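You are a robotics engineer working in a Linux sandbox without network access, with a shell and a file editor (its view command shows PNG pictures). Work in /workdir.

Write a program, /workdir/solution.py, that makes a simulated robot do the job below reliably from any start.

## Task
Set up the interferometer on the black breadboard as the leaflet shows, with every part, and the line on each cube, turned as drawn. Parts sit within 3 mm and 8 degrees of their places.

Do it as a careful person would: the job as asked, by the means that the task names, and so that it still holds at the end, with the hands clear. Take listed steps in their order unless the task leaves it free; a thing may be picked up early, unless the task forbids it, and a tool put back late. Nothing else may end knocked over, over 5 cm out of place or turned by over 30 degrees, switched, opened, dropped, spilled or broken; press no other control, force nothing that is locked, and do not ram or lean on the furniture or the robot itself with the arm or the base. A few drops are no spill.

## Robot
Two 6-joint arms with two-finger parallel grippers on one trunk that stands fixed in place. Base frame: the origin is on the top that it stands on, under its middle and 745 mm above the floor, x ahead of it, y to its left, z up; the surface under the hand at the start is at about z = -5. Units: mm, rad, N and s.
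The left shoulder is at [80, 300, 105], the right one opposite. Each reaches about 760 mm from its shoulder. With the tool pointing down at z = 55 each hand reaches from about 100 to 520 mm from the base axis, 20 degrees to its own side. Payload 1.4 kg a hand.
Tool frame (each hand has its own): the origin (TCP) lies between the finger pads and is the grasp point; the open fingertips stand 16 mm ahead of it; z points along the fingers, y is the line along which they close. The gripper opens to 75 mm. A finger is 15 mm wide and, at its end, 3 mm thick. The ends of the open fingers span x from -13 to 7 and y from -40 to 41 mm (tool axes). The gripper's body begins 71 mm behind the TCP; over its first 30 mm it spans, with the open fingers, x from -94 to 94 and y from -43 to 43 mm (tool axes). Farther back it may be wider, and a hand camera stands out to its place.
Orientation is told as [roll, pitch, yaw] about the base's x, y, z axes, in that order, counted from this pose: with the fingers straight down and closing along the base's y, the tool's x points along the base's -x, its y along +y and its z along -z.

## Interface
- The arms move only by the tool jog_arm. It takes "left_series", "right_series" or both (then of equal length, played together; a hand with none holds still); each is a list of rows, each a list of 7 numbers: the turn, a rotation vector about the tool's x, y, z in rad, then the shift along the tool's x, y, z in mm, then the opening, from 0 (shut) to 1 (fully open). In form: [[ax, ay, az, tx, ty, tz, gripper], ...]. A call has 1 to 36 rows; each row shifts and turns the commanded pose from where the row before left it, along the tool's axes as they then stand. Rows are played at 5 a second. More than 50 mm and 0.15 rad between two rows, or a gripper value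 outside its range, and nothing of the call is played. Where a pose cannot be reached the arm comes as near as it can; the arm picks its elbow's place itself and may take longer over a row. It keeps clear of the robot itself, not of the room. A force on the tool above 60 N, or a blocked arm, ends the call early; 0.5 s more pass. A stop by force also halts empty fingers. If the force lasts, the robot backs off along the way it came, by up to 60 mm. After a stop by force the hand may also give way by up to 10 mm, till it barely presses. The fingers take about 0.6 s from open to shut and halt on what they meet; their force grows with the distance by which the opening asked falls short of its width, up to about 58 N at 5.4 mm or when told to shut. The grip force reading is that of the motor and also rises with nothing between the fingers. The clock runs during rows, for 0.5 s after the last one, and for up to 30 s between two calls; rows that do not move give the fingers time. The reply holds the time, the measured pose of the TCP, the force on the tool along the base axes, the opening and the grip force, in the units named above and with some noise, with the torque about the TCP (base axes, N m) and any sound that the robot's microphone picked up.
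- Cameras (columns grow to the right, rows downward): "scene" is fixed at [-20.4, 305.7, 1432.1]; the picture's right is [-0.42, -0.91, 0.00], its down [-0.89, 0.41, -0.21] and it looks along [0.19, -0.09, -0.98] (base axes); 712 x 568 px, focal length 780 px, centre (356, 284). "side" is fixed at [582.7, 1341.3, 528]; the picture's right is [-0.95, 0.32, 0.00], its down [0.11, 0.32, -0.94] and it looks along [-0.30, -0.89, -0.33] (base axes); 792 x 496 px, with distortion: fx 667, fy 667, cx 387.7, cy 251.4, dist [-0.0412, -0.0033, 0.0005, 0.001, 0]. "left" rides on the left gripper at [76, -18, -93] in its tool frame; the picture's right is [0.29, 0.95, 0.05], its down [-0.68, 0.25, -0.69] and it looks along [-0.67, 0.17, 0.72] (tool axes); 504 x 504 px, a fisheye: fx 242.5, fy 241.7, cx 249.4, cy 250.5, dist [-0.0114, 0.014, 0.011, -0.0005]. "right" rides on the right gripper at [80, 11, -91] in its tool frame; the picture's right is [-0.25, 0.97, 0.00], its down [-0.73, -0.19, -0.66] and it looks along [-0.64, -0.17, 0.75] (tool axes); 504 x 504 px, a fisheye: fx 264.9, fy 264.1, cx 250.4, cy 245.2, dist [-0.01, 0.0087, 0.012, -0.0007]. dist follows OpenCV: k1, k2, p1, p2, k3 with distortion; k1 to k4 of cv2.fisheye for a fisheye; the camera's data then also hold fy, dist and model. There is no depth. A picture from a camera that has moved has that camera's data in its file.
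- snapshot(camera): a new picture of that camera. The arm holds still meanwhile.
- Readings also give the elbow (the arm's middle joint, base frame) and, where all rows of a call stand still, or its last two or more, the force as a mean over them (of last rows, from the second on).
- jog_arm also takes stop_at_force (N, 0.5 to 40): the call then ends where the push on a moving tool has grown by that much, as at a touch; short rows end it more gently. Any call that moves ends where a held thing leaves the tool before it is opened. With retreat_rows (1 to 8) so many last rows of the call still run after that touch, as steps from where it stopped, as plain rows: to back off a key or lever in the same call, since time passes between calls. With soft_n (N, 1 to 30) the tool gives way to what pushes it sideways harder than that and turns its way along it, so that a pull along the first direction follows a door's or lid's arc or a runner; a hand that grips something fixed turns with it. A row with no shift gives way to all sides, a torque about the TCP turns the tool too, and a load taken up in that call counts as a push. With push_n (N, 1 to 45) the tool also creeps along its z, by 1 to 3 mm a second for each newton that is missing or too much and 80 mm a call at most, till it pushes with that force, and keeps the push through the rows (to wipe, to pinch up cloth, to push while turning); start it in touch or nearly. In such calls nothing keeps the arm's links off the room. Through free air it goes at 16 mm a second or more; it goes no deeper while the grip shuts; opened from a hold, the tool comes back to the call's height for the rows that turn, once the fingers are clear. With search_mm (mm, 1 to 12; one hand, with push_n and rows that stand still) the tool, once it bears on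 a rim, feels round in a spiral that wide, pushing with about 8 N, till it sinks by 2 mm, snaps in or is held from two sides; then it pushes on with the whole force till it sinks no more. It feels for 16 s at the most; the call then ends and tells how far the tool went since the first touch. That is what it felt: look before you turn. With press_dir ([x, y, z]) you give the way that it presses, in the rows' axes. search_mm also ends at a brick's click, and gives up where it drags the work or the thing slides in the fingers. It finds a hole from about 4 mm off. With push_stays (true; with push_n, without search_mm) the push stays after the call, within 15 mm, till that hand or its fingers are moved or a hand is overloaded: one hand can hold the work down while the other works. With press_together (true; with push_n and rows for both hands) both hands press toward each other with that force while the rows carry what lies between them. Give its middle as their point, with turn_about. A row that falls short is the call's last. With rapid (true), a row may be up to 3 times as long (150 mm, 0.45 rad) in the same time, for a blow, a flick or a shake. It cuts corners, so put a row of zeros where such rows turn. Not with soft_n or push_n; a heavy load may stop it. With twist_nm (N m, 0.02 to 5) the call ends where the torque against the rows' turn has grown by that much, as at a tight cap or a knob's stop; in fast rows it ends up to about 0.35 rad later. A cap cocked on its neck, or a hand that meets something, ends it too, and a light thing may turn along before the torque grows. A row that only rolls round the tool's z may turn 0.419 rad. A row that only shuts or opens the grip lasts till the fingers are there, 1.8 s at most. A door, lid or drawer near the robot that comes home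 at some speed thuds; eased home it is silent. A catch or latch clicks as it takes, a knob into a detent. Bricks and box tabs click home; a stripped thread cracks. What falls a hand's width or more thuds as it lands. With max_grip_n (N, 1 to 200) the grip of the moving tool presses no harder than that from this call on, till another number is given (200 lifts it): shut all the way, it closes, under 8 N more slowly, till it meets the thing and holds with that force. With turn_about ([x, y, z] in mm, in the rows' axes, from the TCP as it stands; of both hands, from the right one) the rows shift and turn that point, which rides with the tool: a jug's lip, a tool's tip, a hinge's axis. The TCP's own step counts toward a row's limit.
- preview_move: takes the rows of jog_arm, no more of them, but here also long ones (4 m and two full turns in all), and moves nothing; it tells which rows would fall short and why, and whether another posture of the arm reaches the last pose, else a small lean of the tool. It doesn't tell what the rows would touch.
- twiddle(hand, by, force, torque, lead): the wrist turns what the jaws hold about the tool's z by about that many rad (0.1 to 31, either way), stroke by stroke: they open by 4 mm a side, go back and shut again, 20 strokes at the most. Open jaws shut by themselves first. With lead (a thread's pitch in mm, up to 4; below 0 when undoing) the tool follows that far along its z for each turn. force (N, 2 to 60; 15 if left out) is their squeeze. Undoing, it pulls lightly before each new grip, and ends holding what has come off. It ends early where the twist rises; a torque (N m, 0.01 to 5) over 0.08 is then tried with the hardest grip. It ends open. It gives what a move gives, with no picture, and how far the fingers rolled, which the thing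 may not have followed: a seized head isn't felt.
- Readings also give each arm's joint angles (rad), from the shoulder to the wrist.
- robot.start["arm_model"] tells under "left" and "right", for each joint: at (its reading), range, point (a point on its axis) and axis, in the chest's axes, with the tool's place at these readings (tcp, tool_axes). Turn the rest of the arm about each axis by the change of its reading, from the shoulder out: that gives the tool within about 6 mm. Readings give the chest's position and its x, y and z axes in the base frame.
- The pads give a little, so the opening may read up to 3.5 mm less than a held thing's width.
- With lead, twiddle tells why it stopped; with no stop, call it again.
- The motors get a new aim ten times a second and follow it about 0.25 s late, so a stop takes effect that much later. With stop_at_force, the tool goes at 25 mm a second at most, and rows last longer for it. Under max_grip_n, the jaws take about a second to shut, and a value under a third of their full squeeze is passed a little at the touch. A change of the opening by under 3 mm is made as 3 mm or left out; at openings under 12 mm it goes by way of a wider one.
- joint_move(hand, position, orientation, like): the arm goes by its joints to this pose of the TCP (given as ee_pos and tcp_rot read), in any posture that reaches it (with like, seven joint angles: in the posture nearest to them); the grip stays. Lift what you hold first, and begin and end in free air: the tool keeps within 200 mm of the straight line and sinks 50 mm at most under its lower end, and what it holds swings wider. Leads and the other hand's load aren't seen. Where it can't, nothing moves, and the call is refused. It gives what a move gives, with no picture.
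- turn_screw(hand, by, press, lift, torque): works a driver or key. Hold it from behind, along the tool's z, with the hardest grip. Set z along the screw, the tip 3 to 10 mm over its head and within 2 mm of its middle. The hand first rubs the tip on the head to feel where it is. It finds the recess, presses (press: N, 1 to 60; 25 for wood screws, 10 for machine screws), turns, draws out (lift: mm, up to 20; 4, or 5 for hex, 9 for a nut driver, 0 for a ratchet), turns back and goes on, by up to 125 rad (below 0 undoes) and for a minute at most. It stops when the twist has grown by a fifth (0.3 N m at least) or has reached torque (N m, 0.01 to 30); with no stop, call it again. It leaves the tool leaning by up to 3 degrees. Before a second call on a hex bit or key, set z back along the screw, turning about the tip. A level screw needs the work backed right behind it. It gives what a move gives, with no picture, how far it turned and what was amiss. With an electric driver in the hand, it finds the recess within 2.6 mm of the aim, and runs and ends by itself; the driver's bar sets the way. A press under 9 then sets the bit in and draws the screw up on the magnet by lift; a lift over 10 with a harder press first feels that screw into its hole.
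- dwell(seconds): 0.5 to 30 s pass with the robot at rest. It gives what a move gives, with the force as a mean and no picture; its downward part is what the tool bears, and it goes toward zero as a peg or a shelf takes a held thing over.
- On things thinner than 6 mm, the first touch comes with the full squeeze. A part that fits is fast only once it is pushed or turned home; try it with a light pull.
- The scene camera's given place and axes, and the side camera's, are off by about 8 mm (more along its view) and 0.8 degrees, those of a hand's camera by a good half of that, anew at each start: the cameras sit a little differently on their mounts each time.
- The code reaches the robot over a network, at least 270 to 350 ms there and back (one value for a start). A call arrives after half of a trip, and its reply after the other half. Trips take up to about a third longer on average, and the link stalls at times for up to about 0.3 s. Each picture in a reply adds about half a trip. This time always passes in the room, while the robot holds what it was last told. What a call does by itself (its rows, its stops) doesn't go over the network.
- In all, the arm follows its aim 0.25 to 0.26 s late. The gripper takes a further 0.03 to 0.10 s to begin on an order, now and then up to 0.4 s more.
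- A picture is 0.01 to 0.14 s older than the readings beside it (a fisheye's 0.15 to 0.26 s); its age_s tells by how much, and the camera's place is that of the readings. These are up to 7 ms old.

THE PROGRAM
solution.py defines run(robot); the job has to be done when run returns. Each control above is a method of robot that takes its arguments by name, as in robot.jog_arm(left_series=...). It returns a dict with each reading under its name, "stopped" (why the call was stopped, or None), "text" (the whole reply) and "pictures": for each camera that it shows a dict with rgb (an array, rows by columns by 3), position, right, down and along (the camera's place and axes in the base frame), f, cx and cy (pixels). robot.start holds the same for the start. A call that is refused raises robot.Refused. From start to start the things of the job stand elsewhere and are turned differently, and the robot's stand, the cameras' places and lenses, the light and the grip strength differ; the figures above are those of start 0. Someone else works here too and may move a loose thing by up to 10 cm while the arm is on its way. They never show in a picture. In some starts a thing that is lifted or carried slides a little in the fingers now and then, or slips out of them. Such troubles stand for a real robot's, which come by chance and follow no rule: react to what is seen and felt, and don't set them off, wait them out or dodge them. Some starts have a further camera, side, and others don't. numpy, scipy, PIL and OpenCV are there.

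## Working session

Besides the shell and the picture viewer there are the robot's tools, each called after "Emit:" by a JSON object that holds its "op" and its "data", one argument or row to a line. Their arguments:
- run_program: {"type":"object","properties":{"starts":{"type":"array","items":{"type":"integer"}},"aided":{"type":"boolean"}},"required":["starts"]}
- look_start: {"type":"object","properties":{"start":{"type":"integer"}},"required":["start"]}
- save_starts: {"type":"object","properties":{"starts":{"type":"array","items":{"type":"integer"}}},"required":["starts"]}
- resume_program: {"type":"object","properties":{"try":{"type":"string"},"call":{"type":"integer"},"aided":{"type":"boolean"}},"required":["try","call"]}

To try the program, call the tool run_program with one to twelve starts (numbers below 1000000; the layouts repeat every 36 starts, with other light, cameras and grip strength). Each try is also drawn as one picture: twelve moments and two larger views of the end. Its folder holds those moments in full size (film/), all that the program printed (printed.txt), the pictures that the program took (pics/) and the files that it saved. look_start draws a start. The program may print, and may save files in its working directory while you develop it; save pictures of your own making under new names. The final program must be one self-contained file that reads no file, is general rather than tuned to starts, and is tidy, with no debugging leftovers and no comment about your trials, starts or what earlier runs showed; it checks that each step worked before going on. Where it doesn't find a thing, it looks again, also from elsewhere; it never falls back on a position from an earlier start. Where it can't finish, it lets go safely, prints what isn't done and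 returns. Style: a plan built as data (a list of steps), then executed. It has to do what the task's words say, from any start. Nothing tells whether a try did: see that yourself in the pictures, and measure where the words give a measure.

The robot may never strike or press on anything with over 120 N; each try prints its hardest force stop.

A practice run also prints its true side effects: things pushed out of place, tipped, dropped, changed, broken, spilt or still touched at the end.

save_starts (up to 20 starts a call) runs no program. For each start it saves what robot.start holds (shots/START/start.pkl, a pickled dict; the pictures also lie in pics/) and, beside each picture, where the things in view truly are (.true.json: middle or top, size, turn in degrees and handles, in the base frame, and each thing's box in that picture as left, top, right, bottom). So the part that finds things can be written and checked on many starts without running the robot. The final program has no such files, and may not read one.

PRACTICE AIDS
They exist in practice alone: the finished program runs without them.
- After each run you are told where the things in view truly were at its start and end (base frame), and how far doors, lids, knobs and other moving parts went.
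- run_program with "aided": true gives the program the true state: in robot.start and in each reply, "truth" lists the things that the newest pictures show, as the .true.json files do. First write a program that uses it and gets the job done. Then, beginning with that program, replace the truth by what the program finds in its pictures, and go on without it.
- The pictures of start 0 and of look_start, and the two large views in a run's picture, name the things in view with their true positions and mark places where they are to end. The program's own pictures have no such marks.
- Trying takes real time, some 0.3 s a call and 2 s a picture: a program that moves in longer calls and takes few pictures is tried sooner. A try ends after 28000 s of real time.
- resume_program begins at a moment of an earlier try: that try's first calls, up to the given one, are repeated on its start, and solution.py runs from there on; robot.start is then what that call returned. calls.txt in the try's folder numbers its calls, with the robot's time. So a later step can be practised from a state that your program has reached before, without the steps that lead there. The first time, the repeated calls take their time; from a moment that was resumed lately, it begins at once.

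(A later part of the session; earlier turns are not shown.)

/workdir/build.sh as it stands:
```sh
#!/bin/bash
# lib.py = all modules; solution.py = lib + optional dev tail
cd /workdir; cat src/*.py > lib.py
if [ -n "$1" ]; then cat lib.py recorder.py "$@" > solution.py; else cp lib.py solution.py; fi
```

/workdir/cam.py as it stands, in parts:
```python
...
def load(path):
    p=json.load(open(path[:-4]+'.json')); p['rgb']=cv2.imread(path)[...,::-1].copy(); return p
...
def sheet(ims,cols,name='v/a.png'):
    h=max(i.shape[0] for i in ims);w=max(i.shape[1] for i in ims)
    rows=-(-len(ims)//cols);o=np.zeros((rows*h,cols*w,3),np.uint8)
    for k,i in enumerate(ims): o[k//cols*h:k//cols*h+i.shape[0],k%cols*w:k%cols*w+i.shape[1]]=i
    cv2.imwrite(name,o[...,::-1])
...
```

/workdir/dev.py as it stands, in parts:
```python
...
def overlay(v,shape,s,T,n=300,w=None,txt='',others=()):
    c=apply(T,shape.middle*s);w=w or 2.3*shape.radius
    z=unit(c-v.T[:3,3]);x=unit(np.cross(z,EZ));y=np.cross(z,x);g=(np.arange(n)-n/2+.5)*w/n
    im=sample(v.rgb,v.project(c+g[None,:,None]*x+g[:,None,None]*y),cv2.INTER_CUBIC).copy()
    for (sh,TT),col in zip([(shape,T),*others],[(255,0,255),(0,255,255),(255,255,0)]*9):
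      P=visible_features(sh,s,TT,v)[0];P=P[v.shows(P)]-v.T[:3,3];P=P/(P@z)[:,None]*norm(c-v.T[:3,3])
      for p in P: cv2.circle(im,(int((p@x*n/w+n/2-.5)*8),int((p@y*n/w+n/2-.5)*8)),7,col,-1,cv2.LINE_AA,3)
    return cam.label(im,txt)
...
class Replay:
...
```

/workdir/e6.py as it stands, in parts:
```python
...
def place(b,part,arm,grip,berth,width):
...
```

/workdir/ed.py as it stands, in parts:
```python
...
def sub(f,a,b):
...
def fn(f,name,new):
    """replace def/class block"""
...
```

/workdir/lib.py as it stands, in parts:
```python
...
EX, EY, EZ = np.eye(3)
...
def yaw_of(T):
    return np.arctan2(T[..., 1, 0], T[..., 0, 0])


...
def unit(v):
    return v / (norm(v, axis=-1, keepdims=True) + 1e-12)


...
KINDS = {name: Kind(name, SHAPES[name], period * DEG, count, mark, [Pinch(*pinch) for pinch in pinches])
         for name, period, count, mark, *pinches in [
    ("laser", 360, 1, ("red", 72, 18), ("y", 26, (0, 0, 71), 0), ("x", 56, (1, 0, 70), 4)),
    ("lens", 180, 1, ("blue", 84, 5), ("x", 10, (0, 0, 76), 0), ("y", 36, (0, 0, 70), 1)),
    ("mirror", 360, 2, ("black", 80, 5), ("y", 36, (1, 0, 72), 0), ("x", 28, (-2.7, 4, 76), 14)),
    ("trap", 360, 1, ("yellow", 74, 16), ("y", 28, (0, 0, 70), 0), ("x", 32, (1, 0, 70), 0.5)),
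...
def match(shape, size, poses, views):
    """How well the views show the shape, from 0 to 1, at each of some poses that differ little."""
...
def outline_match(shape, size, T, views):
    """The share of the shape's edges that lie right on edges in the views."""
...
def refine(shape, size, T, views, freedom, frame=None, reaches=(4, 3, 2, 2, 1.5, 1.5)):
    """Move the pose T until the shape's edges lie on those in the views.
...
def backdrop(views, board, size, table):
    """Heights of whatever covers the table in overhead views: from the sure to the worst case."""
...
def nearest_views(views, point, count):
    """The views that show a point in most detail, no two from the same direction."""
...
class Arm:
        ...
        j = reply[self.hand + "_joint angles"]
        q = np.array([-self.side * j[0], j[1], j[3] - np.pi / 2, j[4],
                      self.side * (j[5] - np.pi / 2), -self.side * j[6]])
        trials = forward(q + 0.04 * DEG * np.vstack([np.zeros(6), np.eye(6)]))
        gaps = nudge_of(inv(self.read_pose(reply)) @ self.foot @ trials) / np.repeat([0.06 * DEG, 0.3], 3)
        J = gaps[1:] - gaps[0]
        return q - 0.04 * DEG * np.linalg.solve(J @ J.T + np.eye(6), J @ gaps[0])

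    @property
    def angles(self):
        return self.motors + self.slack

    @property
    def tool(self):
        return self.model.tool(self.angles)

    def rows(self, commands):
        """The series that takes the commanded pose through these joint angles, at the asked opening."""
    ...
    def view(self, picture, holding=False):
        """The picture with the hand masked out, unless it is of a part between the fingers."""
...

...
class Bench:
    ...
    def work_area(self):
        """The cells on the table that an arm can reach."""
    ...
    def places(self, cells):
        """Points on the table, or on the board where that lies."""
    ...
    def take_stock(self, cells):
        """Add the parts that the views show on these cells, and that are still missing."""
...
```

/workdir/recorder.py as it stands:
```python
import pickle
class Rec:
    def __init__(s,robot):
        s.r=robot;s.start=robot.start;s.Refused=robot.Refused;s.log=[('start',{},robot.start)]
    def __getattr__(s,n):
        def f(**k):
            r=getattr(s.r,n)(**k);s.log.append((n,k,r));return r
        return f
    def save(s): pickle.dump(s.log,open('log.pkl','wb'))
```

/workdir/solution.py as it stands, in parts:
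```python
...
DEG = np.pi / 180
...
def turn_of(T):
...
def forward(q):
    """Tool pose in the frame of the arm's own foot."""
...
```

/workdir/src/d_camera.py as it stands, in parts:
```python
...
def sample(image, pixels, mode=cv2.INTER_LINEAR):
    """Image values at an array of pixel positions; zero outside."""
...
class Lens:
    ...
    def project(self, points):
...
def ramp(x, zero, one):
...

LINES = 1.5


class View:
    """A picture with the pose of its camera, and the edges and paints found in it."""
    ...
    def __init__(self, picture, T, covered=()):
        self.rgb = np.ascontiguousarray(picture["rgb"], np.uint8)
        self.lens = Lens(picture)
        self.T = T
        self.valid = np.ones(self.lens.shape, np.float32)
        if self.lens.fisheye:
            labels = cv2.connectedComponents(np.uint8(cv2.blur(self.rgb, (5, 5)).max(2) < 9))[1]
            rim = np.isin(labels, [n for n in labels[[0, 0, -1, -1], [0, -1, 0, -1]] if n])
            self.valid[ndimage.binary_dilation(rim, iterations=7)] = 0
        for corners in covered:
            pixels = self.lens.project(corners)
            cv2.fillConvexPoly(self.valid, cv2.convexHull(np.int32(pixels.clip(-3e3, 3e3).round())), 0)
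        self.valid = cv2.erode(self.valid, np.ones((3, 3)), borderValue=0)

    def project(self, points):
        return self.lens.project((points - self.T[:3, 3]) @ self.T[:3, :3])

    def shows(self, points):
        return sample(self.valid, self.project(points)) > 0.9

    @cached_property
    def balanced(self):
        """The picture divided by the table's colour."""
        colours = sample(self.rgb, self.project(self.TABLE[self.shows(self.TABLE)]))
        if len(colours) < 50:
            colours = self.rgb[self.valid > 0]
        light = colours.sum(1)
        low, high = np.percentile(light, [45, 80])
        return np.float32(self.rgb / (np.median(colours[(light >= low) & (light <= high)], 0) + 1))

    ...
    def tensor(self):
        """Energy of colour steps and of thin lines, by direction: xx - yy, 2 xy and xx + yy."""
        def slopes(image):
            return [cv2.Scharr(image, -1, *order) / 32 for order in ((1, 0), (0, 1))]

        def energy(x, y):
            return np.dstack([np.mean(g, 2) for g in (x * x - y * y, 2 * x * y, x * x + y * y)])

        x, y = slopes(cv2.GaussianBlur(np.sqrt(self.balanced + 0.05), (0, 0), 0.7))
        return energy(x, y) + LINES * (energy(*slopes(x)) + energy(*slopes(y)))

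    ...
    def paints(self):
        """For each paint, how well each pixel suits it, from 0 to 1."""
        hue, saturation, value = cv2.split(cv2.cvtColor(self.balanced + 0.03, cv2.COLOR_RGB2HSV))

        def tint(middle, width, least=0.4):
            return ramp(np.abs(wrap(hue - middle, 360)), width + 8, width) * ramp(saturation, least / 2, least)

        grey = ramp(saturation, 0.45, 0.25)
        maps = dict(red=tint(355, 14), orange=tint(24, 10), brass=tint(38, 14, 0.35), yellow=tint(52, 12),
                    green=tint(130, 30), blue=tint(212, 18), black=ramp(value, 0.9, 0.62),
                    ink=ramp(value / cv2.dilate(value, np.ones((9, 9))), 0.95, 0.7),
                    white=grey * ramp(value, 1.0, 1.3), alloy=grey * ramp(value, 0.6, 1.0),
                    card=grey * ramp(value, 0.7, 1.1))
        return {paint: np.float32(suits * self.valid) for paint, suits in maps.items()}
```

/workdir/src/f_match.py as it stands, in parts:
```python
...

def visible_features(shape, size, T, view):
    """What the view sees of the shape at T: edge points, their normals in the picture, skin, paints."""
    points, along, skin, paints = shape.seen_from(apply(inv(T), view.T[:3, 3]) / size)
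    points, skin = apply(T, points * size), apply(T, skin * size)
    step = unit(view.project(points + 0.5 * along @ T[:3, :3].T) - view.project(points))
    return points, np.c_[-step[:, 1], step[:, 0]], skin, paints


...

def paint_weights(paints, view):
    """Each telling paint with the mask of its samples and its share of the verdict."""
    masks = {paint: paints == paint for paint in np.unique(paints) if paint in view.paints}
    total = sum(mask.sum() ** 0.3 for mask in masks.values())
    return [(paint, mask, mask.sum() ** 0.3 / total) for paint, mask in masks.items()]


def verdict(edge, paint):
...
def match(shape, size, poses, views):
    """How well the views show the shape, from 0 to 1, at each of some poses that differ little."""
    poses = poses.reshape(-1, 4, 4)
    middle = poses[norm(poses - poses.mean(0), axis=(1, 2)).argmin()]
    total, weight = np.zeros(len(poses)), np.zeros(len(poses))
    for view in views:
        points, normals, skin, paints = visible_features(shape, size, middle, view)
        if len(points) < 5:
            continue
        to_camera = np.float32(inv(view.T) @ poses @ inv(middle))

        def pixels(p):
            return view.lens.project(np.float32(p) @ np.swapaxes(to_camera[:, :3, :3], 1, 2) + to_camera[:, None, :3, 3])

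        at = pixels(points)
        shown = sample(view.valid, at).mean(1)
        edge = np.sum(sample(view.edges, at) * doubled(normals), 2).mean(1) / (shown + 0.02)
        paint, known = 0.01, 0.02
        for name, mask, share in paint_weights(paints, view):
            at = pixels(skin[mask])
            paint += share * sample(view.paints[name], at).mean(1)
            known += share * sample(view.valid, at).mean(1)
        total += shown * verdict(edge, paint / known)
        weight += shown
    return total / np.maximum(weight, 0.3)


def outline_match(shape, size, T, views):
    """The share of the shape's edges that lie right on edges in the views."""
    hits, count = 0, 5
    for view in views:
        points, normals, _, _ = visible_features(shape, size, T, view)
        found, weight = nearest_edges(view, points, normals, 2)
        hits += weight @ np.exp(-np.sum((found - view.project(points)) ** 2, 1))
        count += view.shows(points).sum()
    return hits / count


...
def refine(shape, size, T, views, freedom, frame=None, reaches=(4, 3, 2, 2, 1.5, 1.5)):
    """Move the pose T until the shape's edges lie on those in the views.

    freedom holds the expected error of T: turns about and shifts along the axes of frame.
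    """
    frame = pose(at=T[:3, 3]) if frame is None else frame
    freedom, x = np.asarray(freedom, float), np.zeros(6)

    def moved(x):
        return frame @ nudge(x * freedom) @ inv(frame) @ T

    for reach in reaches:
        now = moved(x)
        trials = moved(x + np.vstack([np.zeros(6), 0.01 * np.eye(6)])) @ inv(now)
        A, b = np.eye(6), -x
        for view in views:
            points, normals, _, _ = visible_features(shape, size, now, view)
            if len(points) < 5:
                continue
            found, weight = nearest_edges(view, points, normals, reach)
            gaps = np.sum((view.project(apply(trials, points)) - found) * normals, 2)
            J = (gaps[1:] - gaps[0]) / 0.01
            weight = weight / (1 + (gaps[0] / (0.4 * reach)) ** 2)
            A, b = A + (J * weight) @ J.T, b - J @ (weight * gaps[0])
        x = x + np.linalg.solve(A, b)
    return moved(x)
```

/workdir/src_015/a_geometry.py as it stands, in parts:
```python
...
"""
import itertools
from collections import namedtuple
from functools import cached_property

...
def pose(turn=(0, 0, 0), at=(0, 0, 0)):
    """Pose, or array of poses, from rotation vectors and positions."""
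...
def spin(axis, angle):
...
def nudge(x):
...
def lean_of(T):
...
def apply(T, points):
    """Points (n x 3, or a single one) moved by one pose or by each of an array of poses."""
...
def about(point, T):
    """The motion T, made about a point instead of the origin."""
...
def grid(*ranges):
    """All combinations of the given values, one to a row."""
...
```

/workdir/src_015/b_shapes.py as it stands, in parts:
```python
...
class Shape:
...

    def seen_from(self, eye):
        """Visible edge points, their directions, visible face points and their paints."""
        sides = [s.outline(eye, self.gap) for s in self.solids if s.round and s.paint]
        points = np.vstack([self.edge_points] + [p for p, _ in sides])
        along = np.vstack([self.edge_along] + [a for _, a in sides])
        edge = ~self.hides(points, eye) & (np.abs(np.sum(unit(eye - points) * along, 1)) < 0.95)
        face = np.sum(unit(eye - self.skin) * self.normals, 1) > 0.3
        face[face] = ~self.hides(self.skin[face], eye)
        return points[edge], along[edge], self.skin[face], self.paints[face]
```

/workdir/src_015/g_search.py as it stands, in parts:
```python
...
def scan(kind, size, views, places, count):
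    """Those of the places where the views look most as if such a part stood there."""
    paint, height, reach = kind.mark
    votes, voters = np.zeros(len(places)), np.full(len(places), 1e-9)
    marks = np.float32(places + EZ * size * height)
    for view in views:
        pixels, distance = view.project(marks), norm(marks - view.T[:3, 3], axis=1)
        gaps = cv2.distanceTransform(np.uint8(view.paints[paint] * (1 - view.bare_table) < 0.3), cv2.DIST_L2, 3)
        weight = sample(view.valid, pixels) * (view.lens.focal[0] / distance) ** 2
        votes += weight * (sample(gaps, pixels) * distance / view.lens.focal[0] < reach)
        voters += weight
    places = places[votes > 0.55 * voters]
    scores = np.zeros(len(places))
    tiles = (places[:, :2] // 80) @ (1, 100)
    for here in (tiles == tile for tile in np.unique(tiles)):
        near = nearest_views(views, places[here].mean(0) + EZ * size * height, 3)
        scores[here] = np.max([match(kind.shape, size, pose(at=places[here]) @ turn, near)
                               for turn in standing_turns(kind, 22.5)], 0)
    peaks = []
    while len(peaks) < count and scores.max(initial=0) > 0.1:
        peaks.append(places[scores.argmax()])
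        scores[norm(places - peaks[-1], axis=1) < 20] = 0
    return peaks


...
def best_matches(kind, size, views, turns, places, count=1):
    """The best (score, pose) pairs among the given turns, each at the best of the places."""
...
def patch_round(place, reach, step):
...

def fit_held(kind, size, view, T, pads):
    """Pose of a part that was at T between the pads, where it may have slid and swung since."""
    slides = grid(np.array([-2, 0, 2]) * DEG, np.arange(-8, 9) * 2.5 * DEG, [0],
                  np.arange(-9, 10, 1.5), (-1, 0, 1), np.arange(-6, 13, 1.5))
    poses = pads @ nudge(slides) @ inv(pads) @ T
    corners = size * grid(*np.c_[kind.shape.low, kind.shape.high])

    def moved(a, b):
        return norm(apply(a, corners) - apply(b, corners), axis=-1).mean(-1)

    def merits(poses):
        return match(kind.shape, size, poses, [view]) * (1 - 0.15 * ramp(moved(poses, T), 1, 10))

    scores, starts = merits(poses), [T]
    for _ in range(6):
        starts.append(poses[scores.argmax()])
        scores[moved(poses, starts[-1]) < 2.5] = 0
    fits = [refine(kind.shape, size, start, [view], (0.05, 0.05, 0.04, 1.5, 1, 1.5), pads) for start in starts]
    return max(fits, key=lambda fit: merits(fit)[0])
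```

View /workdir/v/a.png

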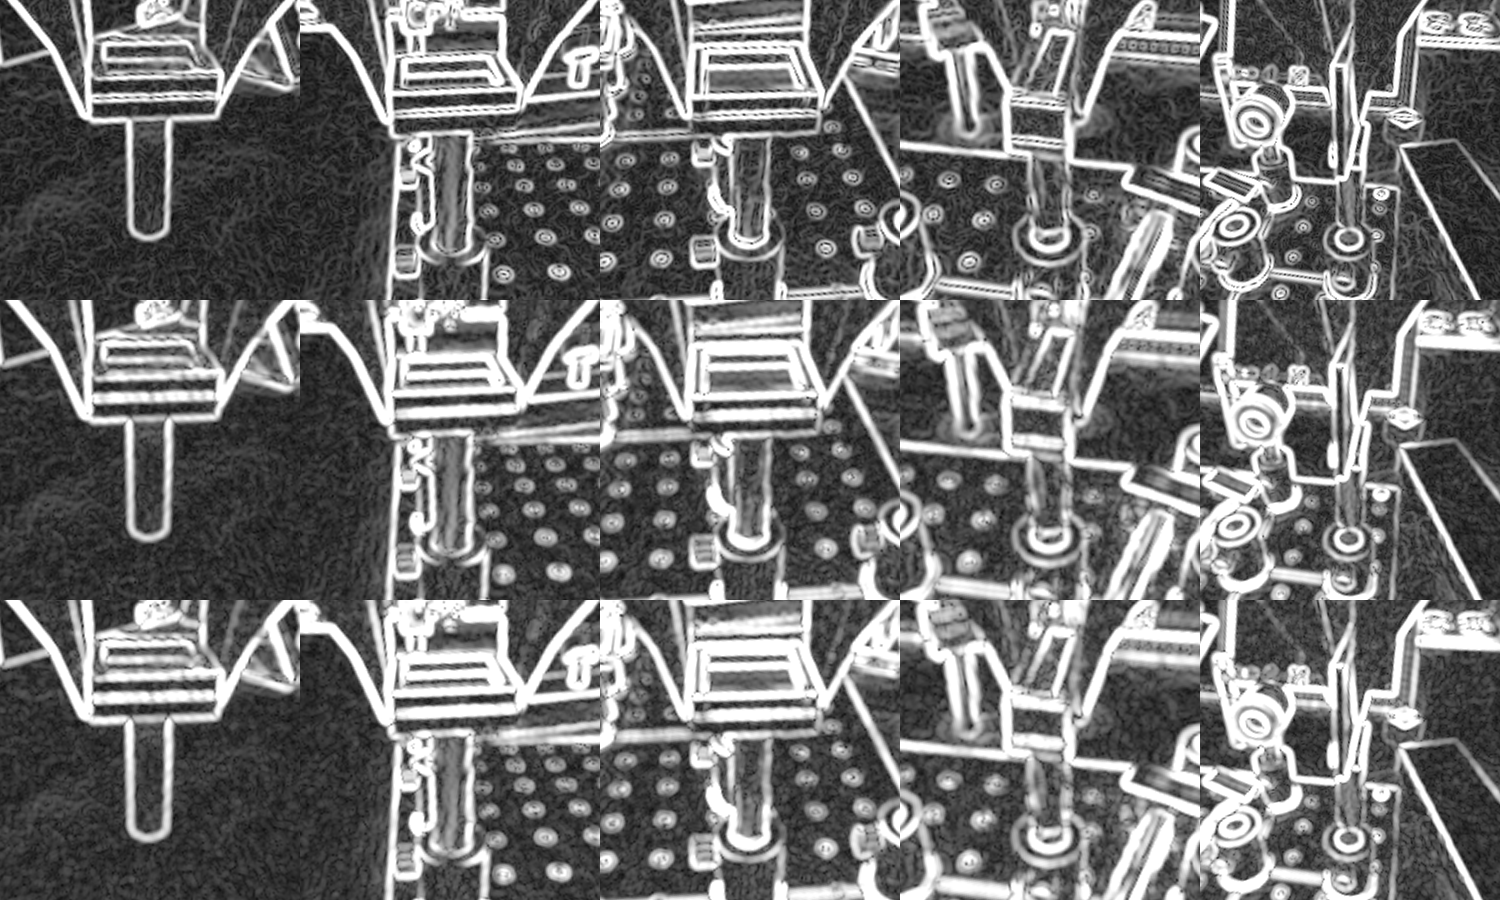

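```bash
cd /workdir && cat > t32.py <<'E'
from dev import *
src=open('runs/015_start0/solution.py').read()
G={'__name__':'solution'};exec(src,G)
R=Replay('015_start0');D=[]
old=G['Arm'].play
def pl(a,*x,**k):
    e=old(a,*x,**k);r=R.log[R.i][2]
    if not e: D.append((R.i,a.command.copy(),a.motors.copy(),np.array(r.get(a.hand+'_mean force',r[a.hand+'_contact_force'])),np.array(r[a.hand+'_wrist_torque']),a.opening))
    return e
G['Arm'].play=pl;G['log']=lambda *a:None;G['Rec'].save=lambda s:None
G['run'](R)
X=[];Y=[]
for i,c,q,F,M,o in D:
    T=forward(q);Ts=forward(q+1e-5*np.eye(6));Jv=(Ts[:,:3,3]-T[:3,3])/1e-5/1000;Jw=turn_of(Ts@inv(T))/1e-5
    X.append(c-q);Y.append(-(Jv@F+Jw@M))
    if i in(24,25,26,27,46,47,49,74,75,77,78,89,90,161,162,298,299): print(i,(c-q)/DEG,F,M)
X=np.array(X);Y=np.array(Y)
for j in range(6):
    k=np.polyfit(X[:,j],Y[:,j],1);print(j,k,np.corrcoef(X[:,j],Y[:,j])[0,1])
E
OMP_NUM_THREADS=1 python t32.py
```

```text
Traceback (most recent call last):
  File "<string>", line 1704, in run
  File "<string>", line 1642, in move_on
  File "<string>", line 1635, in seat
KeyError: Step(name='platform', x=100, y=12.5, turn=0, base=None)

24 [-0.05 -0.81  0.55 -0.49  0.07 -0.07] [1.9 4.6 1.3] [-0.02  0.03  0.  ]
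25 [0.06 0.14 0.65 0.6  0.05 0.05] [0.6 3.1 1. ] [-0.06  0.   -0.01]
26 [ 0.06  1.07  0.31  0.35  0.08 -0.05] [-0.2  0.5  0.6] [-0.01  0.04 -0.01]
27 [ 0.25 -1.14  1.1   0.14  0.1  -0.04] [3.  5.6 0.3] [-0.07  0.05 -0.03]
46 [ 0.11 -0.55  0.26 -0.41 -0.05  0.07] [2.5 2.9 1. ] [-0.04  0.02  0.02]
47 [ 0.1   0.14  1.52 -0.05  0.03 -0.  ] [1.9 3.3 5.3] [-0.11  0.03 -0.02]
49 [-0.05 -0.01 -0.82  0.6  -0.08 -0.05] [-1.2 -1.2 -2.3] [0.03 0.   0.  ]
74 [-0.31  0.72  0.38 -0.37 -0.01 -0.03] [0.1 0.2 0.6] [0.01 0.03 0.  ]
75 [-0.31  0.82  1.56 -1.62  0.01 -0.04] [ 0.8 -0.6  7.2] [0.01 0.19 0.  ]
77 [ 0.    0.82  1.67 -1.85  0.09  0.05] [-0.3 -0.7  8.6] [-0.03 -0.04  0.03]
78 [-0.02  1.33  1.82 -2.22  0.05  0.03] [-0.4 -0.9  9. ] [-0.07 -0.09 -0.03]
89 [-0.07  1.31  1.75 -2.15 -0.05  0.04] [-1.   0.2 10. ] [-0.06 -0.06  0.05]
90 [ 0.01  1.54  2.6  -3.15 -0.08  0.05] [-0.7 -0.3 12.6] [-0.07 -0.01  0.03]
161 [-0.   -0.1   1.09 -1.06 -0.01  0.06] [ 0.  -0.4  1.1] [0.02 0.03 0.01]
162 [ 0.01  0.22  1.35 -0.75 -0.01  0.03] [ 0.9 -2.7  6.7] [0.06 0.09 0.  ]
298 [-0.    0.55  0.5  -0.56  0.01 -0.04] [0.6 0.1 1.1] [ 0.02  0.05 -0.02]
299 [-0.11  0.91  1.61 -1.84  0.09 -0.03] [ 1.9 -1.7  6.7] [ 0.11  0.19 -0.01]
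0 [24.39  0.06] 0.40098916140681495
1 [22.73  0.18] 0.35814742921864806
2 [58.16  0.11] 0.7266687384191713
3 [-19.39   0.11] -0.39577767189664564
4 [3.44 0.01] 0.13388203216337774
5 [2.09 0.02] 0.11580116012981789
```

```bash
cd /workdir && sed -i 's/^X=\[\];Y=\[\]/pickle.dump(D,open("b\/D0.pkl","wb"));raise SystemExit/' t32.py && OMP_NUM_THREADS=1 python t32.py >/dev/null; python - <<'E'
from dev import *
D=pickle.load(open('b/D0.pkl','rb'))
p=None
for i,c,q,F,M,o in D:
    if 17<=i<=27 or 43<=i<=47 or 270<=i<=281 or 160<=i<=162 or 73<=i<=75:
        T=forward(q);C=forward(c);r=unit(T[:2,3])
        print(i,'dq',(q-p[1])[1:4]/DEG,'c-q',(c-q)[1:4]/DEG,'sum %.2f'%((c-q)[1:4].sum()/DEG),'r,z %.1f %.1f'%(norm(T[:2,3]),T[2,3]),'cmd-: %.1f %.1f'%((C-T)[:2,3]@r,(C-T)[2,3]),'F %.1f %.1f M %.2f'%(F[:2]@r,F[2],M[:2]@[-r[1],r[0]]))
    p=c,q
E
```

```text
17 dq [ -6.5   12.52 -12.58] c-q [-1.22  0.91 -1.2 ] sum -1.51 r,z 535.2 10.5 cmd-: 0.8 7.7 F 5.7 -0.7 M -0.01
18 dq [ 0.19  0.19 -0.31] c-q [-0.21  0.64 -0.99] sum -0.55 r,z 535.7 8.1 cmd-: 1.4 -0.3 F 1.9 -0.5 M 0.03
19 dq [ 0.31  0.18 -0.58] c-q [-0.53  0.49 -0.43] sum -0.47 r,z 537.3 5.3 cmd-: -0.2 2.5 F 4.1 0.7 M 0.02
20 dq [ 0.01 -0.06  0.27] c-q [-0.15  0.78 -0.9 ] sum -0.27 r,z 536.5 5.1 cmd-: 0.5 -1.8 F 2.5 1.1 M 0.03
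21 dq [ 0.17 -0.32  0.14] c-q [-0.62  0.58 -0.58] sum -0.63 r,z 537.1 5.3 cmd-: 0.0 3.1 F 3.5 0.3 M 0.05
22 dq [ 0.2  -0.62  0.66] c-q [-0.97  1.22 -1.26] sum -1.01 r,z 536.9 6.1 cmd-: 0.2 3.4 F 2.9 0.7 M 0.08
23 dq [-0.07  0.54 -0.9 ] c-q [-0.57  0.05  0.18] sum -0.34 r,z 538.4 5.1 cmd-: -1.0 4.5 F 1.9 -0.7 M 0.02
24 dq [-0.22  0.4  -0.1 ] c-q [-0.81  0.55 -0.49] sum -0.75 r,z 537.3 4.8 cmd-: -0.3 4.8 F 5.0 1.3 M 0.03
25 dq [-0.18  1.91 -3.09] c-q [0.14 0.65 0.6 ] sum 1.39 r,z 541.8 0.4 cmd-: -4.7 -6.6 F 3.1 1.0 M 0.06
26 dq [-0.01  5.49 -6.48] c-q [1.07 0.31 0.35] sum 1.73 r,z 544.4 -21.7 cmd-: -3.1 -12.5 F 0.4 0.6 M 0.02
27 dq [-0.11  2.57 -3.21] c-q [-1.14  1.1   0.14] sum 0.09 r,z 545.5 -30.5 cmd-: -4.6 3.1 F 6.3 0.3 M 0.08
43 dq [-3.67  5.49 -4.89] c-q [-0.99  0.52 -0.74] sum -1.21 r,z 457.6 13.0 cmd-: 1.0 5.8 F 3.5 -0.7 M 0.01
44 dq [-0.01  0.78 -0.93] c-q [-0.39  0.63 -0.75] sum -0.52 r,z 458.5 9.7 cmd-: 0.6 0.3 F 2.6 1.7 M 0.04
45 dq [ 0.12  0.24 -0.1 ] c-q [-0.73  0.75 -0.95] sum -0.93 r,z 458.0 7.6 cmd-: 0.9 2.5 F 3.5 0.3 M 0.04
46 dq [ 0.08  0.06 -0.19] c-q [-0.55  0.26 -0.41] sum -0.71 r,z 458.6 6.9 cmd-: 0.6 3.2 F 3.8 1.0 M 0.04
47 dq [-0.18  1.2  -2.68] c-q [ 0.14  1.52 -0.05] sum 1.60 r,z 464.9 4.4 cmd-: -5.8 -9.2 F 3.8 5.3 M 0.11
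73 dq [ 0.07  1.94 -2.07] c-q [ 0.79  0.33 -0.42] sum 0.70 r,z 315.2 2.4 cmd-: 0.2 -5.5 F 0.8 0.5 M 0.03
74 dq [ 0.01  0.03 -0.11] c-q [ 0.72  0.38 -0.37] sum 0.72 r,z 315.5 2.2 cmd-: -0.2 -5.3 F -0.0 0.6 M 0.03
75 dq [ 0.01  0.88 -1.01] c-q [ 0.82  1.56 -1.62] sum 0.77 r,z 315.7 -1.6 cmd-: -0.7 -11.0 F 1.0 7.2 M 0.17
160 dq [-0.11  0.26 -0.47] c-q [-1.09  0.62 -0.49] sum -0.96 r,z 385.7 23.9 cmd-: -1.1 4.0 F 3.3 0.5 M 0.04
161 dq [ 0.05  0.95 -0.91] c-q [-0.1   1.09 -1.06] sum -0.06 r,z 385.7 19.4 cmd-: -0.2 -4.2 F 0.3 1.1 M 0.04
162 dq [-0.25  1.82 -2.4 ] c-q [ 0.22  1.35 -0.75] sum 0.82 r,z 388.0 13.5 cmd-: -2.6 -7.8 F 2.6 6.7 M 0.11
270 dq [-0.03 -0.03  0.2 ] c-q [ 0.03 -0.88  0.58] sum -0.28 r,z 205.9 21.5 cmd-: 1.3 4.0 F -0.2 -3.0 M -0.03
271 dq [ 0.55  1.63 -1.82] c-q [-0.4   0.31 -0.42] sum -0.52 r,z 207.0 12.5 cmd-: 0.4 -0.1 F 1.3 -0.5 M 0.04
272 dq [ 0.4  -0.69  0.63] c-q [-0.37  0.72 -0.85] sum -0.51 r,z 207.4 14.3 cmd-: 0.4 -2.0 F 1.5 0.0 M 0.03
273 dq [ 0.1   0.11 -0.41] c-q [-0.05  0.33 -0.23] sum 0.06 r,z 208.6 13.5 cmd-: -0.4 -1.3 F 1.3 -0.1 M 0.04
274 dq [-0.01 -0.25  0.39] c-q [-0.17  0.73 -0.75] sum -0.18 r,z 208.0 14.6 cmd-: -0.0 -2.7 F 1.1 0.6 M 0.01
275 dq [-0.09  0.25 -0.22] c-q [-0.02  0.38 -0.45] sum -0.09 r,z 207.8 13.8 cmd-: 0.3 -1.6 F 2.4 0.7 M 0.06
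276 dq [ 0.09 -0.3   0.32] c-q [-0.07  0.65 -0.74] sum -0.15 r,z 208.0 14.8 cmd-: 0.2 -2.7 F 0.9 0.7 M 0.03
277 dq [-0.09  0.3  -0.51] c-q [-0.01  0.37 -0.22] sum 0.14 r,z 208.7 13.8 cmd-: -0.6 -1.7 F 1.0 0.1 M 0.05
278 dq [-0.62 -0.09  0.31] c-q [-0.23  0.63 -0.67] sum -0.27 r,z 207.8 16.2 cmd-: -0.0 -2.0 F 1.9 1.3 M 0.05
279 dq [ 0.    2.57 -2.4 ] c-q [-0.1   0.63 -0.69] sum -0.16 r,z 206.9 4.9 cmd-: 0.3 -2.5 F 0.7 0.1 M 0.02
280 dq [ 0.6   5.02 -5.29] c-q [ 0.4   0.23 -0.22] sum 0.40 r,z 206.4 -19.0 cmd-: -0.3 -2.4 F -0.0 0.6 M 0.02
281 dq [ 0.1   0.27 -0.35] c-q [ 0.75  1.01 -1.13] sum 0.63 r,z 206.5 -20.5 cmd-: -0.5 -6.9 F -0.9 5.1 M 0.01
```

```bash
cd /workdir && df -h . | tail -1 && du -sh runs
python - <<'E'
from ed import *
sub('d_camera.py','LINES = 1.5\n\n\n','')
sub('d_camera.py','return energy(x, y) + LINES * (energy(*slopes(x)) + energy(*slopes(y)))','return energy(x, y) + energy(*slopes(x)) + energy(*slopes(y))')
sub('d_camera.py','''    @cached_property
    def balanced''','''    @property
    def balanced''')
sub('d_camera.py','how well each pixel suits it, from 0 to 1','how well each pixel suits it, from 0 to 255')
sub('d_camera.py','np.float32(suits * self.valid) for paint','np.uint8(255 * suits * self.valid) for paint')
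sub('f_match.py','paint += share * sample(view.paints[name], at).mean(1)','paint += share * sample(view.paints[name], at).mean(1) / 255')
sub('g_search.py','(1 - view.bare_table) < 0.3)','(1 - view.bare_table) < 75)')
# cached visibility
sub('a_geometry.py','from functools import cached_property','from functools import cached_property, lru_cache')
sub('b_shapes.py','''        return points[edge], along[edge], self.skin[face], self.paints[face]
''','''        return points[edge], along[edge], {paint: self.skin[face & (self.paints == paint)]
                                           for paint in np.unique(self.paints[face])}
''')
sub('b_shapes.py','''    def seen_from(self, eye):
        """Visible edge points, their directions, visible face points and their paints."""
''','''    @lru_cache(maxsize=6000)
    def seen_from(self, *eye):
        """Visible edge points, their directions, and the visible face points by their paint."""
        eye = np.array(eye)
''')
fn('f_match.py','visible_features','''
def visible_features(shape, size, T, view, coarseness=0.03):
    """What the view sees of the shape at T: edge points, their normals in the picture, skin by paint."""
    eye = apply(inv(T), view.T[:3, 3]) / size
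    mesh = coarseness * 1.5 ** np.round(np.log(norm(eye)) / np.log(1.5))
    points, along, skin = shape.seen_from(*mesh * np.round(eye / mesh))
    points = apply(T, points * size)
    step = unit(view.project(points + 0.5 * along @ T[:3, :3].T) - view.project(points))
    return points, np.c_[-step[:, 1], step[:, 0]], {paint: apply(T, p * size) for paint, p in skin.items()}
''')
fn('f_match.py','paint_weights','''
def paint_shares(skin, view):
    """Each telling paint with its share of the verdict."""
    weights = {paint: len(points) ** 0.3 for paint, points in skin.items() if paint in view.paints}
    return [(paint, weight / sum(weights.values())) for paint, weight in weights.items()]
''')
sub('f_match.py','points, normals, skin, paints = visible_features(shape, size, middle, view)','points, normals, skin = visible_features(shape, size, middle, view, 0.12)')
sub('f_match.py','for name, mask, share in paint_weights(paints, view):\n            at = pixels(skin[mask])','for name, share in paint_shares(skin, view):\n            at = pixels(skin[name])')
sub('f_match.py','points, normals, _, _ = visible_features(shape, size, T, view)','points, normals, _ = visible_features(shape, size, T, view)')
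sub('f_match.py','points, normals, _, _ = visible_features(shape, size, now, view)','points, normals, _ = visible_features(shape, size, now, view)')
E
./build.sh; cat t18.py
```

```text
/dev/vda        252G  5.0G   77G   7% /
1.6G	runs
from dev import *
from multiprocessing import Pool
import sys
def f(st):
    b=pickle.load(open(f'b/n{st}.pkl','rb'));out=[];t0=time.time()
    b.take_stock(b.work_area)
    for k,kind in KINDS.items():
        tr=[t for t in b.truth if NAME.get(t['name'])==k]
        F=[(s,p) for s,p in b.dev if p.kind is kind];s=k[:7];hit=set()
        for t in tr:
            m=[i for i,a in enumerate(F) if norm(b.middle(a[1])[:2]-t['centre'][:2])<22];hit|=set(m)
            if m: i=max(m,key=lambda i:F[i][0]);a=F[i];s+=f' {a[0]*100:.0f}#{i}'+('Y' if abs(wrap(yaw_of(a[1].pose)-(t['yaw']-(0 if k in('laser','cube') else 90))*DEG,kind.period))>.1 else '')+('' if a[1] in b.parts else 'REJ')
            else: s+=' MISS'
        w=max([a[0] for i,a in enumerate(F) if i not in hit]+[0]);s+=f' /{100*w:.0f}';out.append(s)
    pickle.dump([(p.kind.name,p.pose) for p in b.parts],open(f'b/P{st}.pkl','wb'))
    return f'{st} {len(b.views)}v {time.time()-t0:.0f}s '+' | '.join(out)
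print('\n'.join(Pool(2,maxtasksperchild=1).map(f,[int(a) for a in sys.argv[1:]] or [0,3,6,8,14,32],1)))
```

```bash
cd /workdir && ./build.sh && grep -n "lru_cache\|paint_shares\|LINES" lib.py && sed -i "s/out=\[\];t0=time.time()/out=[];t0=time.time()\n    for v in b.views:\n        for k in ('balanced','tensor','edges','bare_table','paints'): v.__dict__.pop(k,None)/" t18.py && mkdir -p b/old && cp b/P*.pkl b/old/ && OMP_NUM_THREADS=1 python t18.py
```

```text
9:from functools import cached_property, lru_cache
199:    @lru_cache(maxsize=6000)
526:BEAM_LINES = [((-150, -75), (100, -75)), ((-25, -75), (-25, 12.5)),
528:BEAM = np.vstack([np.linspace(a, b, int(norm(np.subtract(a, b)) / 3)) for a, b in BEAM_LINES])
724:def paint_shares(skin, view):
752:        for name, share in paint_shares(skin, view):
0 53v 103s laser 56#0 /0 | lens 63#0 /7 | mirror 65#0 44#1 /18 | trap 73#0 /25 | platfor 40#1 55#0 /23 | plate h 61#0 /0 | screen 48#0 /23 | cube 56#0 59#1 /18 | plate 57#0 /13
3 49v 113s laser 61#0 /0 | lens 51#0 /13 | mirror 53#0 61#1 /13 | trap 57#0 /19 | platfor 45#1 59#0 /22 | plate h 57#0 /0 | screen 58#0 /17 | cube 60#1 65#0 /18 | plate 46#0 /0
6 51v 91s laser 66#0 /0 | lens 71#0 /0 | mirror 55#0 59#1 /14 | trap 59#0 /27 | platfor 56#1 49#0 /23 | plate h 57#0 /0 | screen 51#0 /22 | cube 59#1 67#0 /20 | plate 52#0 /14
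8 52v 108s laser 51#0 /0 | lens 73#0 /0 | mirror 55#0 59#1 /18 | trap MISS /20 | platfor 44#1 57#0 /22 | plate h 61#0 /0 | screen 47#0 /22 | cube 69#0 62#1 /18 | plate 36#0 /0
14 32v 95s laser 51#0 /0 | lens 19#0REJ /0 | mirror 53#0 33#1 /14 | trap 61#0 /17 | platfor 67#0 60#1 /19 | plate h 57#0 /0 | screen 53#1 /24 | cube 59#1 59#0 /18 | plate 43#0 /6
32 46v 91s laser 48#0 /0 | lens 58#0 /0 | mirror 55#0 43#1 /13 | trap 65#0 /15 | platfor 59#0 45#1 /23 | plate h 40#0 /0 | screen 51#0 /20 | cube 64#1 66#0 /22 | plate 43#0 /18
```

```bash
cd /workdir && cat > t33.py <<'E'
from dev import *
import cProfile,pstats
b=pickle.load(open(f'b/n14.pkl','rb'))
for v in b.views:
    for k in ('balanced','tensor','edges','bare_table','paints'): v.__dict__.pop(k,None)
cProfile.run("b.take_stock(b.work_area)",'b/prof');pstats.Stats('b/prof').sort_stats('cumtime').print_stats(22)
k=KINDS['lens'];T0=[T for n,T in pickle.load(open('b/old/P14.pkl','rb')) if n=='lens'][0]
F=[(s,p.pose) for s,p in b.dev if p.kind is k];print([(s,T[:3,3],yaw_of(T)/DEG) for s,T in F],T0[:3,3],yaw_of(T0)/DEG)
V=nearest_views(b.views,T0[:3,3]+EZ*84,6)
cam.sheet([overlay(v,k.shape,b.size,F[0][1],260,txt='%.2f %.0f'%(match(k.shape,b.size,F[0][1],[v])[0],norm(v.T[:3,3]-T0[:3,3]))) for v in V],6)
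E
OMP_NUM_THREADS=1 python t33.py | cut -c1-150 | grep -v '^$'
```

```text
Mon Jan  4 23:44:09 2027    b/prof
         18408059 function calls (18407995 primitive calls) in 95.670 seconds
   Ordered by: cumulative time
   List reduced from 254 to 22 due to restriction <22>
   ncalls  tottime  percall  cumtime  percall filename:lineno(function)
        1    0.000    0.000   95.670   95.670 {built-in method builtins.exec}
        1    0.000    0.000   95.670   95.670 <string>:1(<module>)
        1    0.000    0.000   95.670   95.670 /workdir/lib.py:1373(take_stock)
        9    0.009    0.001   95.665   10.629 /workdir/lib.py:1363(candidates)
        9    1.065    0.118   91.035   10.115 /workdir/lib.py:890(scan)
     7476    2.929    0.000   83.322    0.011 /workdir/lib.py:734(match)
    65663   10.392    0.000   34.999    0.001 /workdir/lib.py:745(pixels)
   124582   24.595    0.000   27.984    0.000 /workdir/lib.py:421(project)
    22986    0.990    0.000   17.210    0.001 /workdir/lib.py:710(visible_features)
   415365   17.098    0.000   17.098    0.000 {method 'reduce' of 'numpy.ufunc' objects}
   144561    1.294    0.000   13.224    0.000 /workdir/lib.py:400(sample)
     8361    0.676    0.000   11.288    0.001 /workdir/lib.py:199(seen_from)
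   144561   10.904    0.000   10.904    0.000 {remap}
    16722    0.901    0.000    7.418    0.000 /workdir/lib.py:194(hides)
    16722    0.208    0.000    5.065    0.000 /workdir/lib.py:187(distance)
    67568    4.858    0.000    4.858    0.000 /workdir/lib.py:107(distance)
       40    0.002    0.000    4.434    0.111 /workdir/lib.py:945(fit_standing)
    58919    0.771    0.000    4.275    0.000 /workdir/lib.py:460(project)
[(np.float64(0.19209066992098695), array([ 92.58, 101.03,  -5.04]), np.float64(76.78574376061673))] [ 92.25 101.49  -5.04] 75.18091543098002
```

View /workdir/v/a.png

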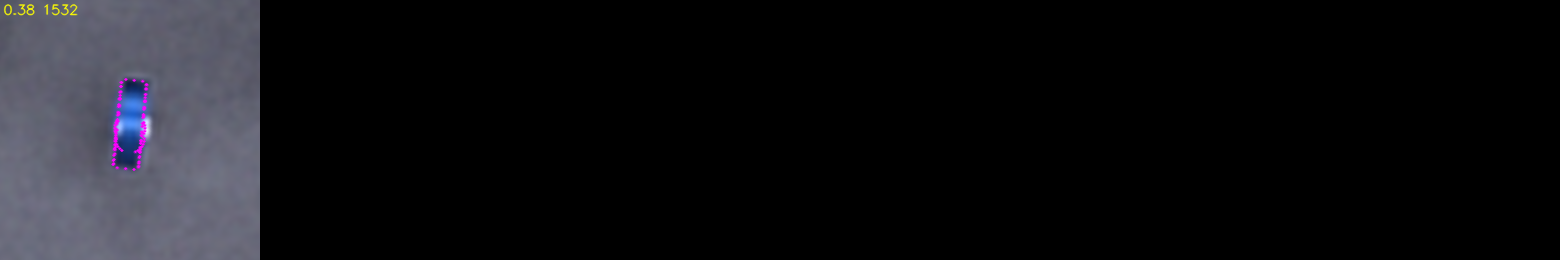

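```bash
cd /workdir && python - <<'E'
from ed import *
# ---- views
sub('a_geometry.py','import itertools\nfrom collections import namedtuple','import copy\nimport itertools\nfrom collections import Counter, namedtuple')
sub('d_camera.py','''        self.valid = cv2.erode(self.valid, np.ones((3, 3)), borderValue=0)
''','''        self.valid = cv2.erode(self.valid, np.ones((3, 3)), borderValue=0)
        self.table_pixels = self.project(self.TABLE[self.shows(self.TABLE)])

    def at(self, T):
        """The same picture with another pose for its camera."""
        view = copy.copy(self)
        view.T = T
        return view
''')
sub('d_camera.py','colours = sample(self.rgb, self.project(self.TABLE[self.shows(self.TABLE)]))','colours = sample(self.rgb, self.table_pixels)')
sub('d_camera.py','''    @cached_property
    def paints(self):''','''    def changes(self, earlier):
        """One where the picture differs from an earlier one of the same fixed camera."""
        gap = cv2.blur(np.sqrt(self.balanced + 0.05) - np.sqrt(earlier.balanced + 0.05), (2, 2))
        gap = cv2.blur(np.abs(gap).max(2), (3, 3))
        return np.float32(gap > 0.035 + 2 * np.median(gap))

    @cached_property
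    def paints(self):''')
# ---- search
fn('g_search.py','fit_held','''
def fit_near(kind, size, views, T, reach):
    """Pose of a part that may have been shifted within reach of T, and turned a little."""
    turns = spin(EZ, np.arange(-12, 13, 4) * DEG) @ pose(turn_of(T))
    fits = [refine(kind.shape, size, start, views, (0, 0, 0.1, reach / 3, reach / 3, 0.5), reaches=(3, 2, 1.5, 1.5))
            for _, start in [(0, T)] + best_matches(kind, size, views, turns, patch_round(T[:3, 3], reach, 1), 2)]
    return max(fits, key=lambda fit: outline_match(kind.shape, size, fit, views))


def fit_held(kind, size, views, T):
    """Pose, in the tool frame, of a part that was at T and may have slid and swung between the pads since."""
    poses = nudge(grid([0], np.arange(-9, 10) * 2.5 * DEG, [0], np.arange(-12, 13, 1.5), [0], np.arange(-6, 19, 1.5))) @ T
    corners = size * grid(*np.c_[kind.shape.low, kind.shape.high])

    def moved(a, b):
        return norm(apply(a, corners) - apply(b, corners), axis=-1).mean(-1)

    scores, starts = match(kind.shape, size, poses, views), [T]
    for _ in range(10):
        starts.append(poses[scores.argmax()])
        scores[moved(poses, starts[-1]) < 3] = 0
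    fits = [refine(kind.shape, size, start, views, (0.05, 0.05, 0.04, 1.5, 1, 1.5), np.eye(4)) for start in starts]
    return max(fits, key=lambda fit: outline_match(kind.shape, size, fit, views) * (1 - 0.1 * ramp(moved(fit, T), 1, 10)))


def find_blobs(paint, radius, views, points, count):
    """Those of the points where the views best agree on a lump of this paint and radius."""
    votes, voters = np.zeros(len(points)), np.full(len(points), 0.3)
    for view in views:
        sums = cv2.integral(view.paints[paint] * (1 - view.bare_table) / 255, sdepth=cv2.CV_32F)
        seen = view.shows(points)
        pixels, scale = view.project(points[seen]), view.lens.focal[0] / norm(points[seen] - view.T[:3, 3], axis=1)
        inner, outer = (sample(sums, pixels[:, None] + half[:, None, None] * grid((-1, 1), (-1, 1))) @ (1, -1, -1, 1)
                        / (4 * half ** 2) for half in (radius * scale, 2 * radius * scale))
        votes[seen] += scale * np.sqrt(np.maximum(inner - outer, 0))
        voters[seen] += scale
    return peaks_among(points, votes / voters, 12, count)


def fit_tumbled(kind, size, views, mark, place):
    """Score and pose of a part that lies anyhow, with a point of it, the mark, near a place."""
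    chance = np.random.default_rng(0)
    turns = pose(Rotation.random(int(350 * kind.period), chance).as_rotvec()) @ pose(at=-size * mark)
    found = best_matches(kind, size, views, turns, place + grid(*[(-4, 0, 4)] * 3), 60)
    for spread, count in ((1, 40), (0.7, 20), (0.4, 6)):
        trials = [about(place, nudge(chance.normal(0, spread * np.repeat([0.12, 2.5], 3), (250, 6)))) @ T for _, T in found]
        scores = [match(kind.shape, size, poses, views) for poses in trials]
        found = sorted([(s.max(), poses[s.argmax()]) for s, poses in zip(scores, trials)], key=lambda e: -e[0])[:count]
    fits = [refine(kind.shape, size, T, views, np.repeat([0.1, 3], 3), pose(at=place)) for _, T in found]
    T = max(fits, key=lambda fit: outline_match(kind.shape, size, fit, views) * match(kind.shape, size, fit, views)[0])
    return match(kind.shape, size, T, views)[0], T
''')
sub('g_search.py','''    peaks = []
    while len(peaks) < count and scores.max(initial=0) > 0.1:
        peaks.append(places[scores.argmax()])
        scores[norm(places - peaks[-1], axis=1) < 20] = 0
    return peaks
''','''    return peaks_among(places, scores, 20, count)


def peaks_among(points, scores, apart, count):
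    peaks = []
    while len(peaks) < count and scores.max(initial=0) > 0.1:
        peaks.append(points[scores.argmax()])
        scores[norm(points - peaks[-1], axis=1) < apart] = 0
    return peaks
''')
E
./build.sh; cat > t34.py <<'E'
from dev import *
b=pickle.load(open(f'b/n8.pkl','rb'))
for v in b.views:
    for k in ('balanced','tensor','edges','bare_table','paints'): v.__dict__.pop(k,None)
    v.table_pixels=v.project(v.TABLE[v.shows(v.TABLE)])
P=pickle.load(open('b/P8.pkl','rb'))
cells=b.work_area.copy();cells[::2]=0;cells[:,::2]=0;cells&=b.backdrop[1]>0
pts=np.float32((b.places(cells)[:,None]+np.outer(np.arange(5,100,5),EZ)).reshape(-1,3));print(len(pts))
ims=[]
for name in KINDS:
    k=KINDS[name];paint=k.mark[0];S=k.shape.skin[k.shape.paints==('white' if name=='cube' else paint)];c=S.mean(0);r=np.sqrt(np.mean(np.sum((S-c)**2,1)))
    t0=time.time();B=find_blobs(paint,r*b.size,b.views,pts,40);t1=time.time()
    tr=[apply(T,c*b.size) for n,T in P if n==name] or [B[0]]
    d=np.array([[norm(x-t) for x in B] for t in tr]);i=d.argmin(1)
    V=nearest_views(b.views,B[i[0]],4);s,T=fit_tumbled(k,b.size,V,c,B[i[0]])
    print(name,'r %.0f'%r,'rank',i,d.min(1),'score %.2f lean %.0f'%(s,lean_of(T)/DEG),T[2,3].round(1),'%.0fs %.0fs'%(t1-t0,time.time()-t1))
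    ims.append(overlay(V[0],k.shape,b.size,T,250,txt=name))
cam.sheet(ims,5)
E
OMP_NUM_THREADS=1 python t34.py
```

```text
295526
laser r 20 rank [28] [317.51] score 0.13 lean 93 7.6 8s 12s
lens r 17 rank [0] [4.15] score 0.73 lean 0 -3.6 2s 5s
mirror r 17 rank [38 38] [215.77 175.24] score 0.21 lean 87 72.7 2s 17s
trap r 13 rank [0] [0.] score 0.23 lean 124 30.2 2s 12s
platform r 17 rank [ 4 25] [429.53 207.29] score 0.22 lean 128 113.7 2s 5s
plate holder r 17 rank [0] [2.71] score 0.65 lean 0 -3.7 2s 8s
screen r 20 rank [27] [55.16] score 0.26 lean 88 22.3 2s 7s
cube r 10 rank [34 38] [269.74 258.01] score 0.19 lean 104 26.8 2s 5s
plate r 19 rank [0] [5.34] score 0.47 lean 2 1.7 2s 4s
```

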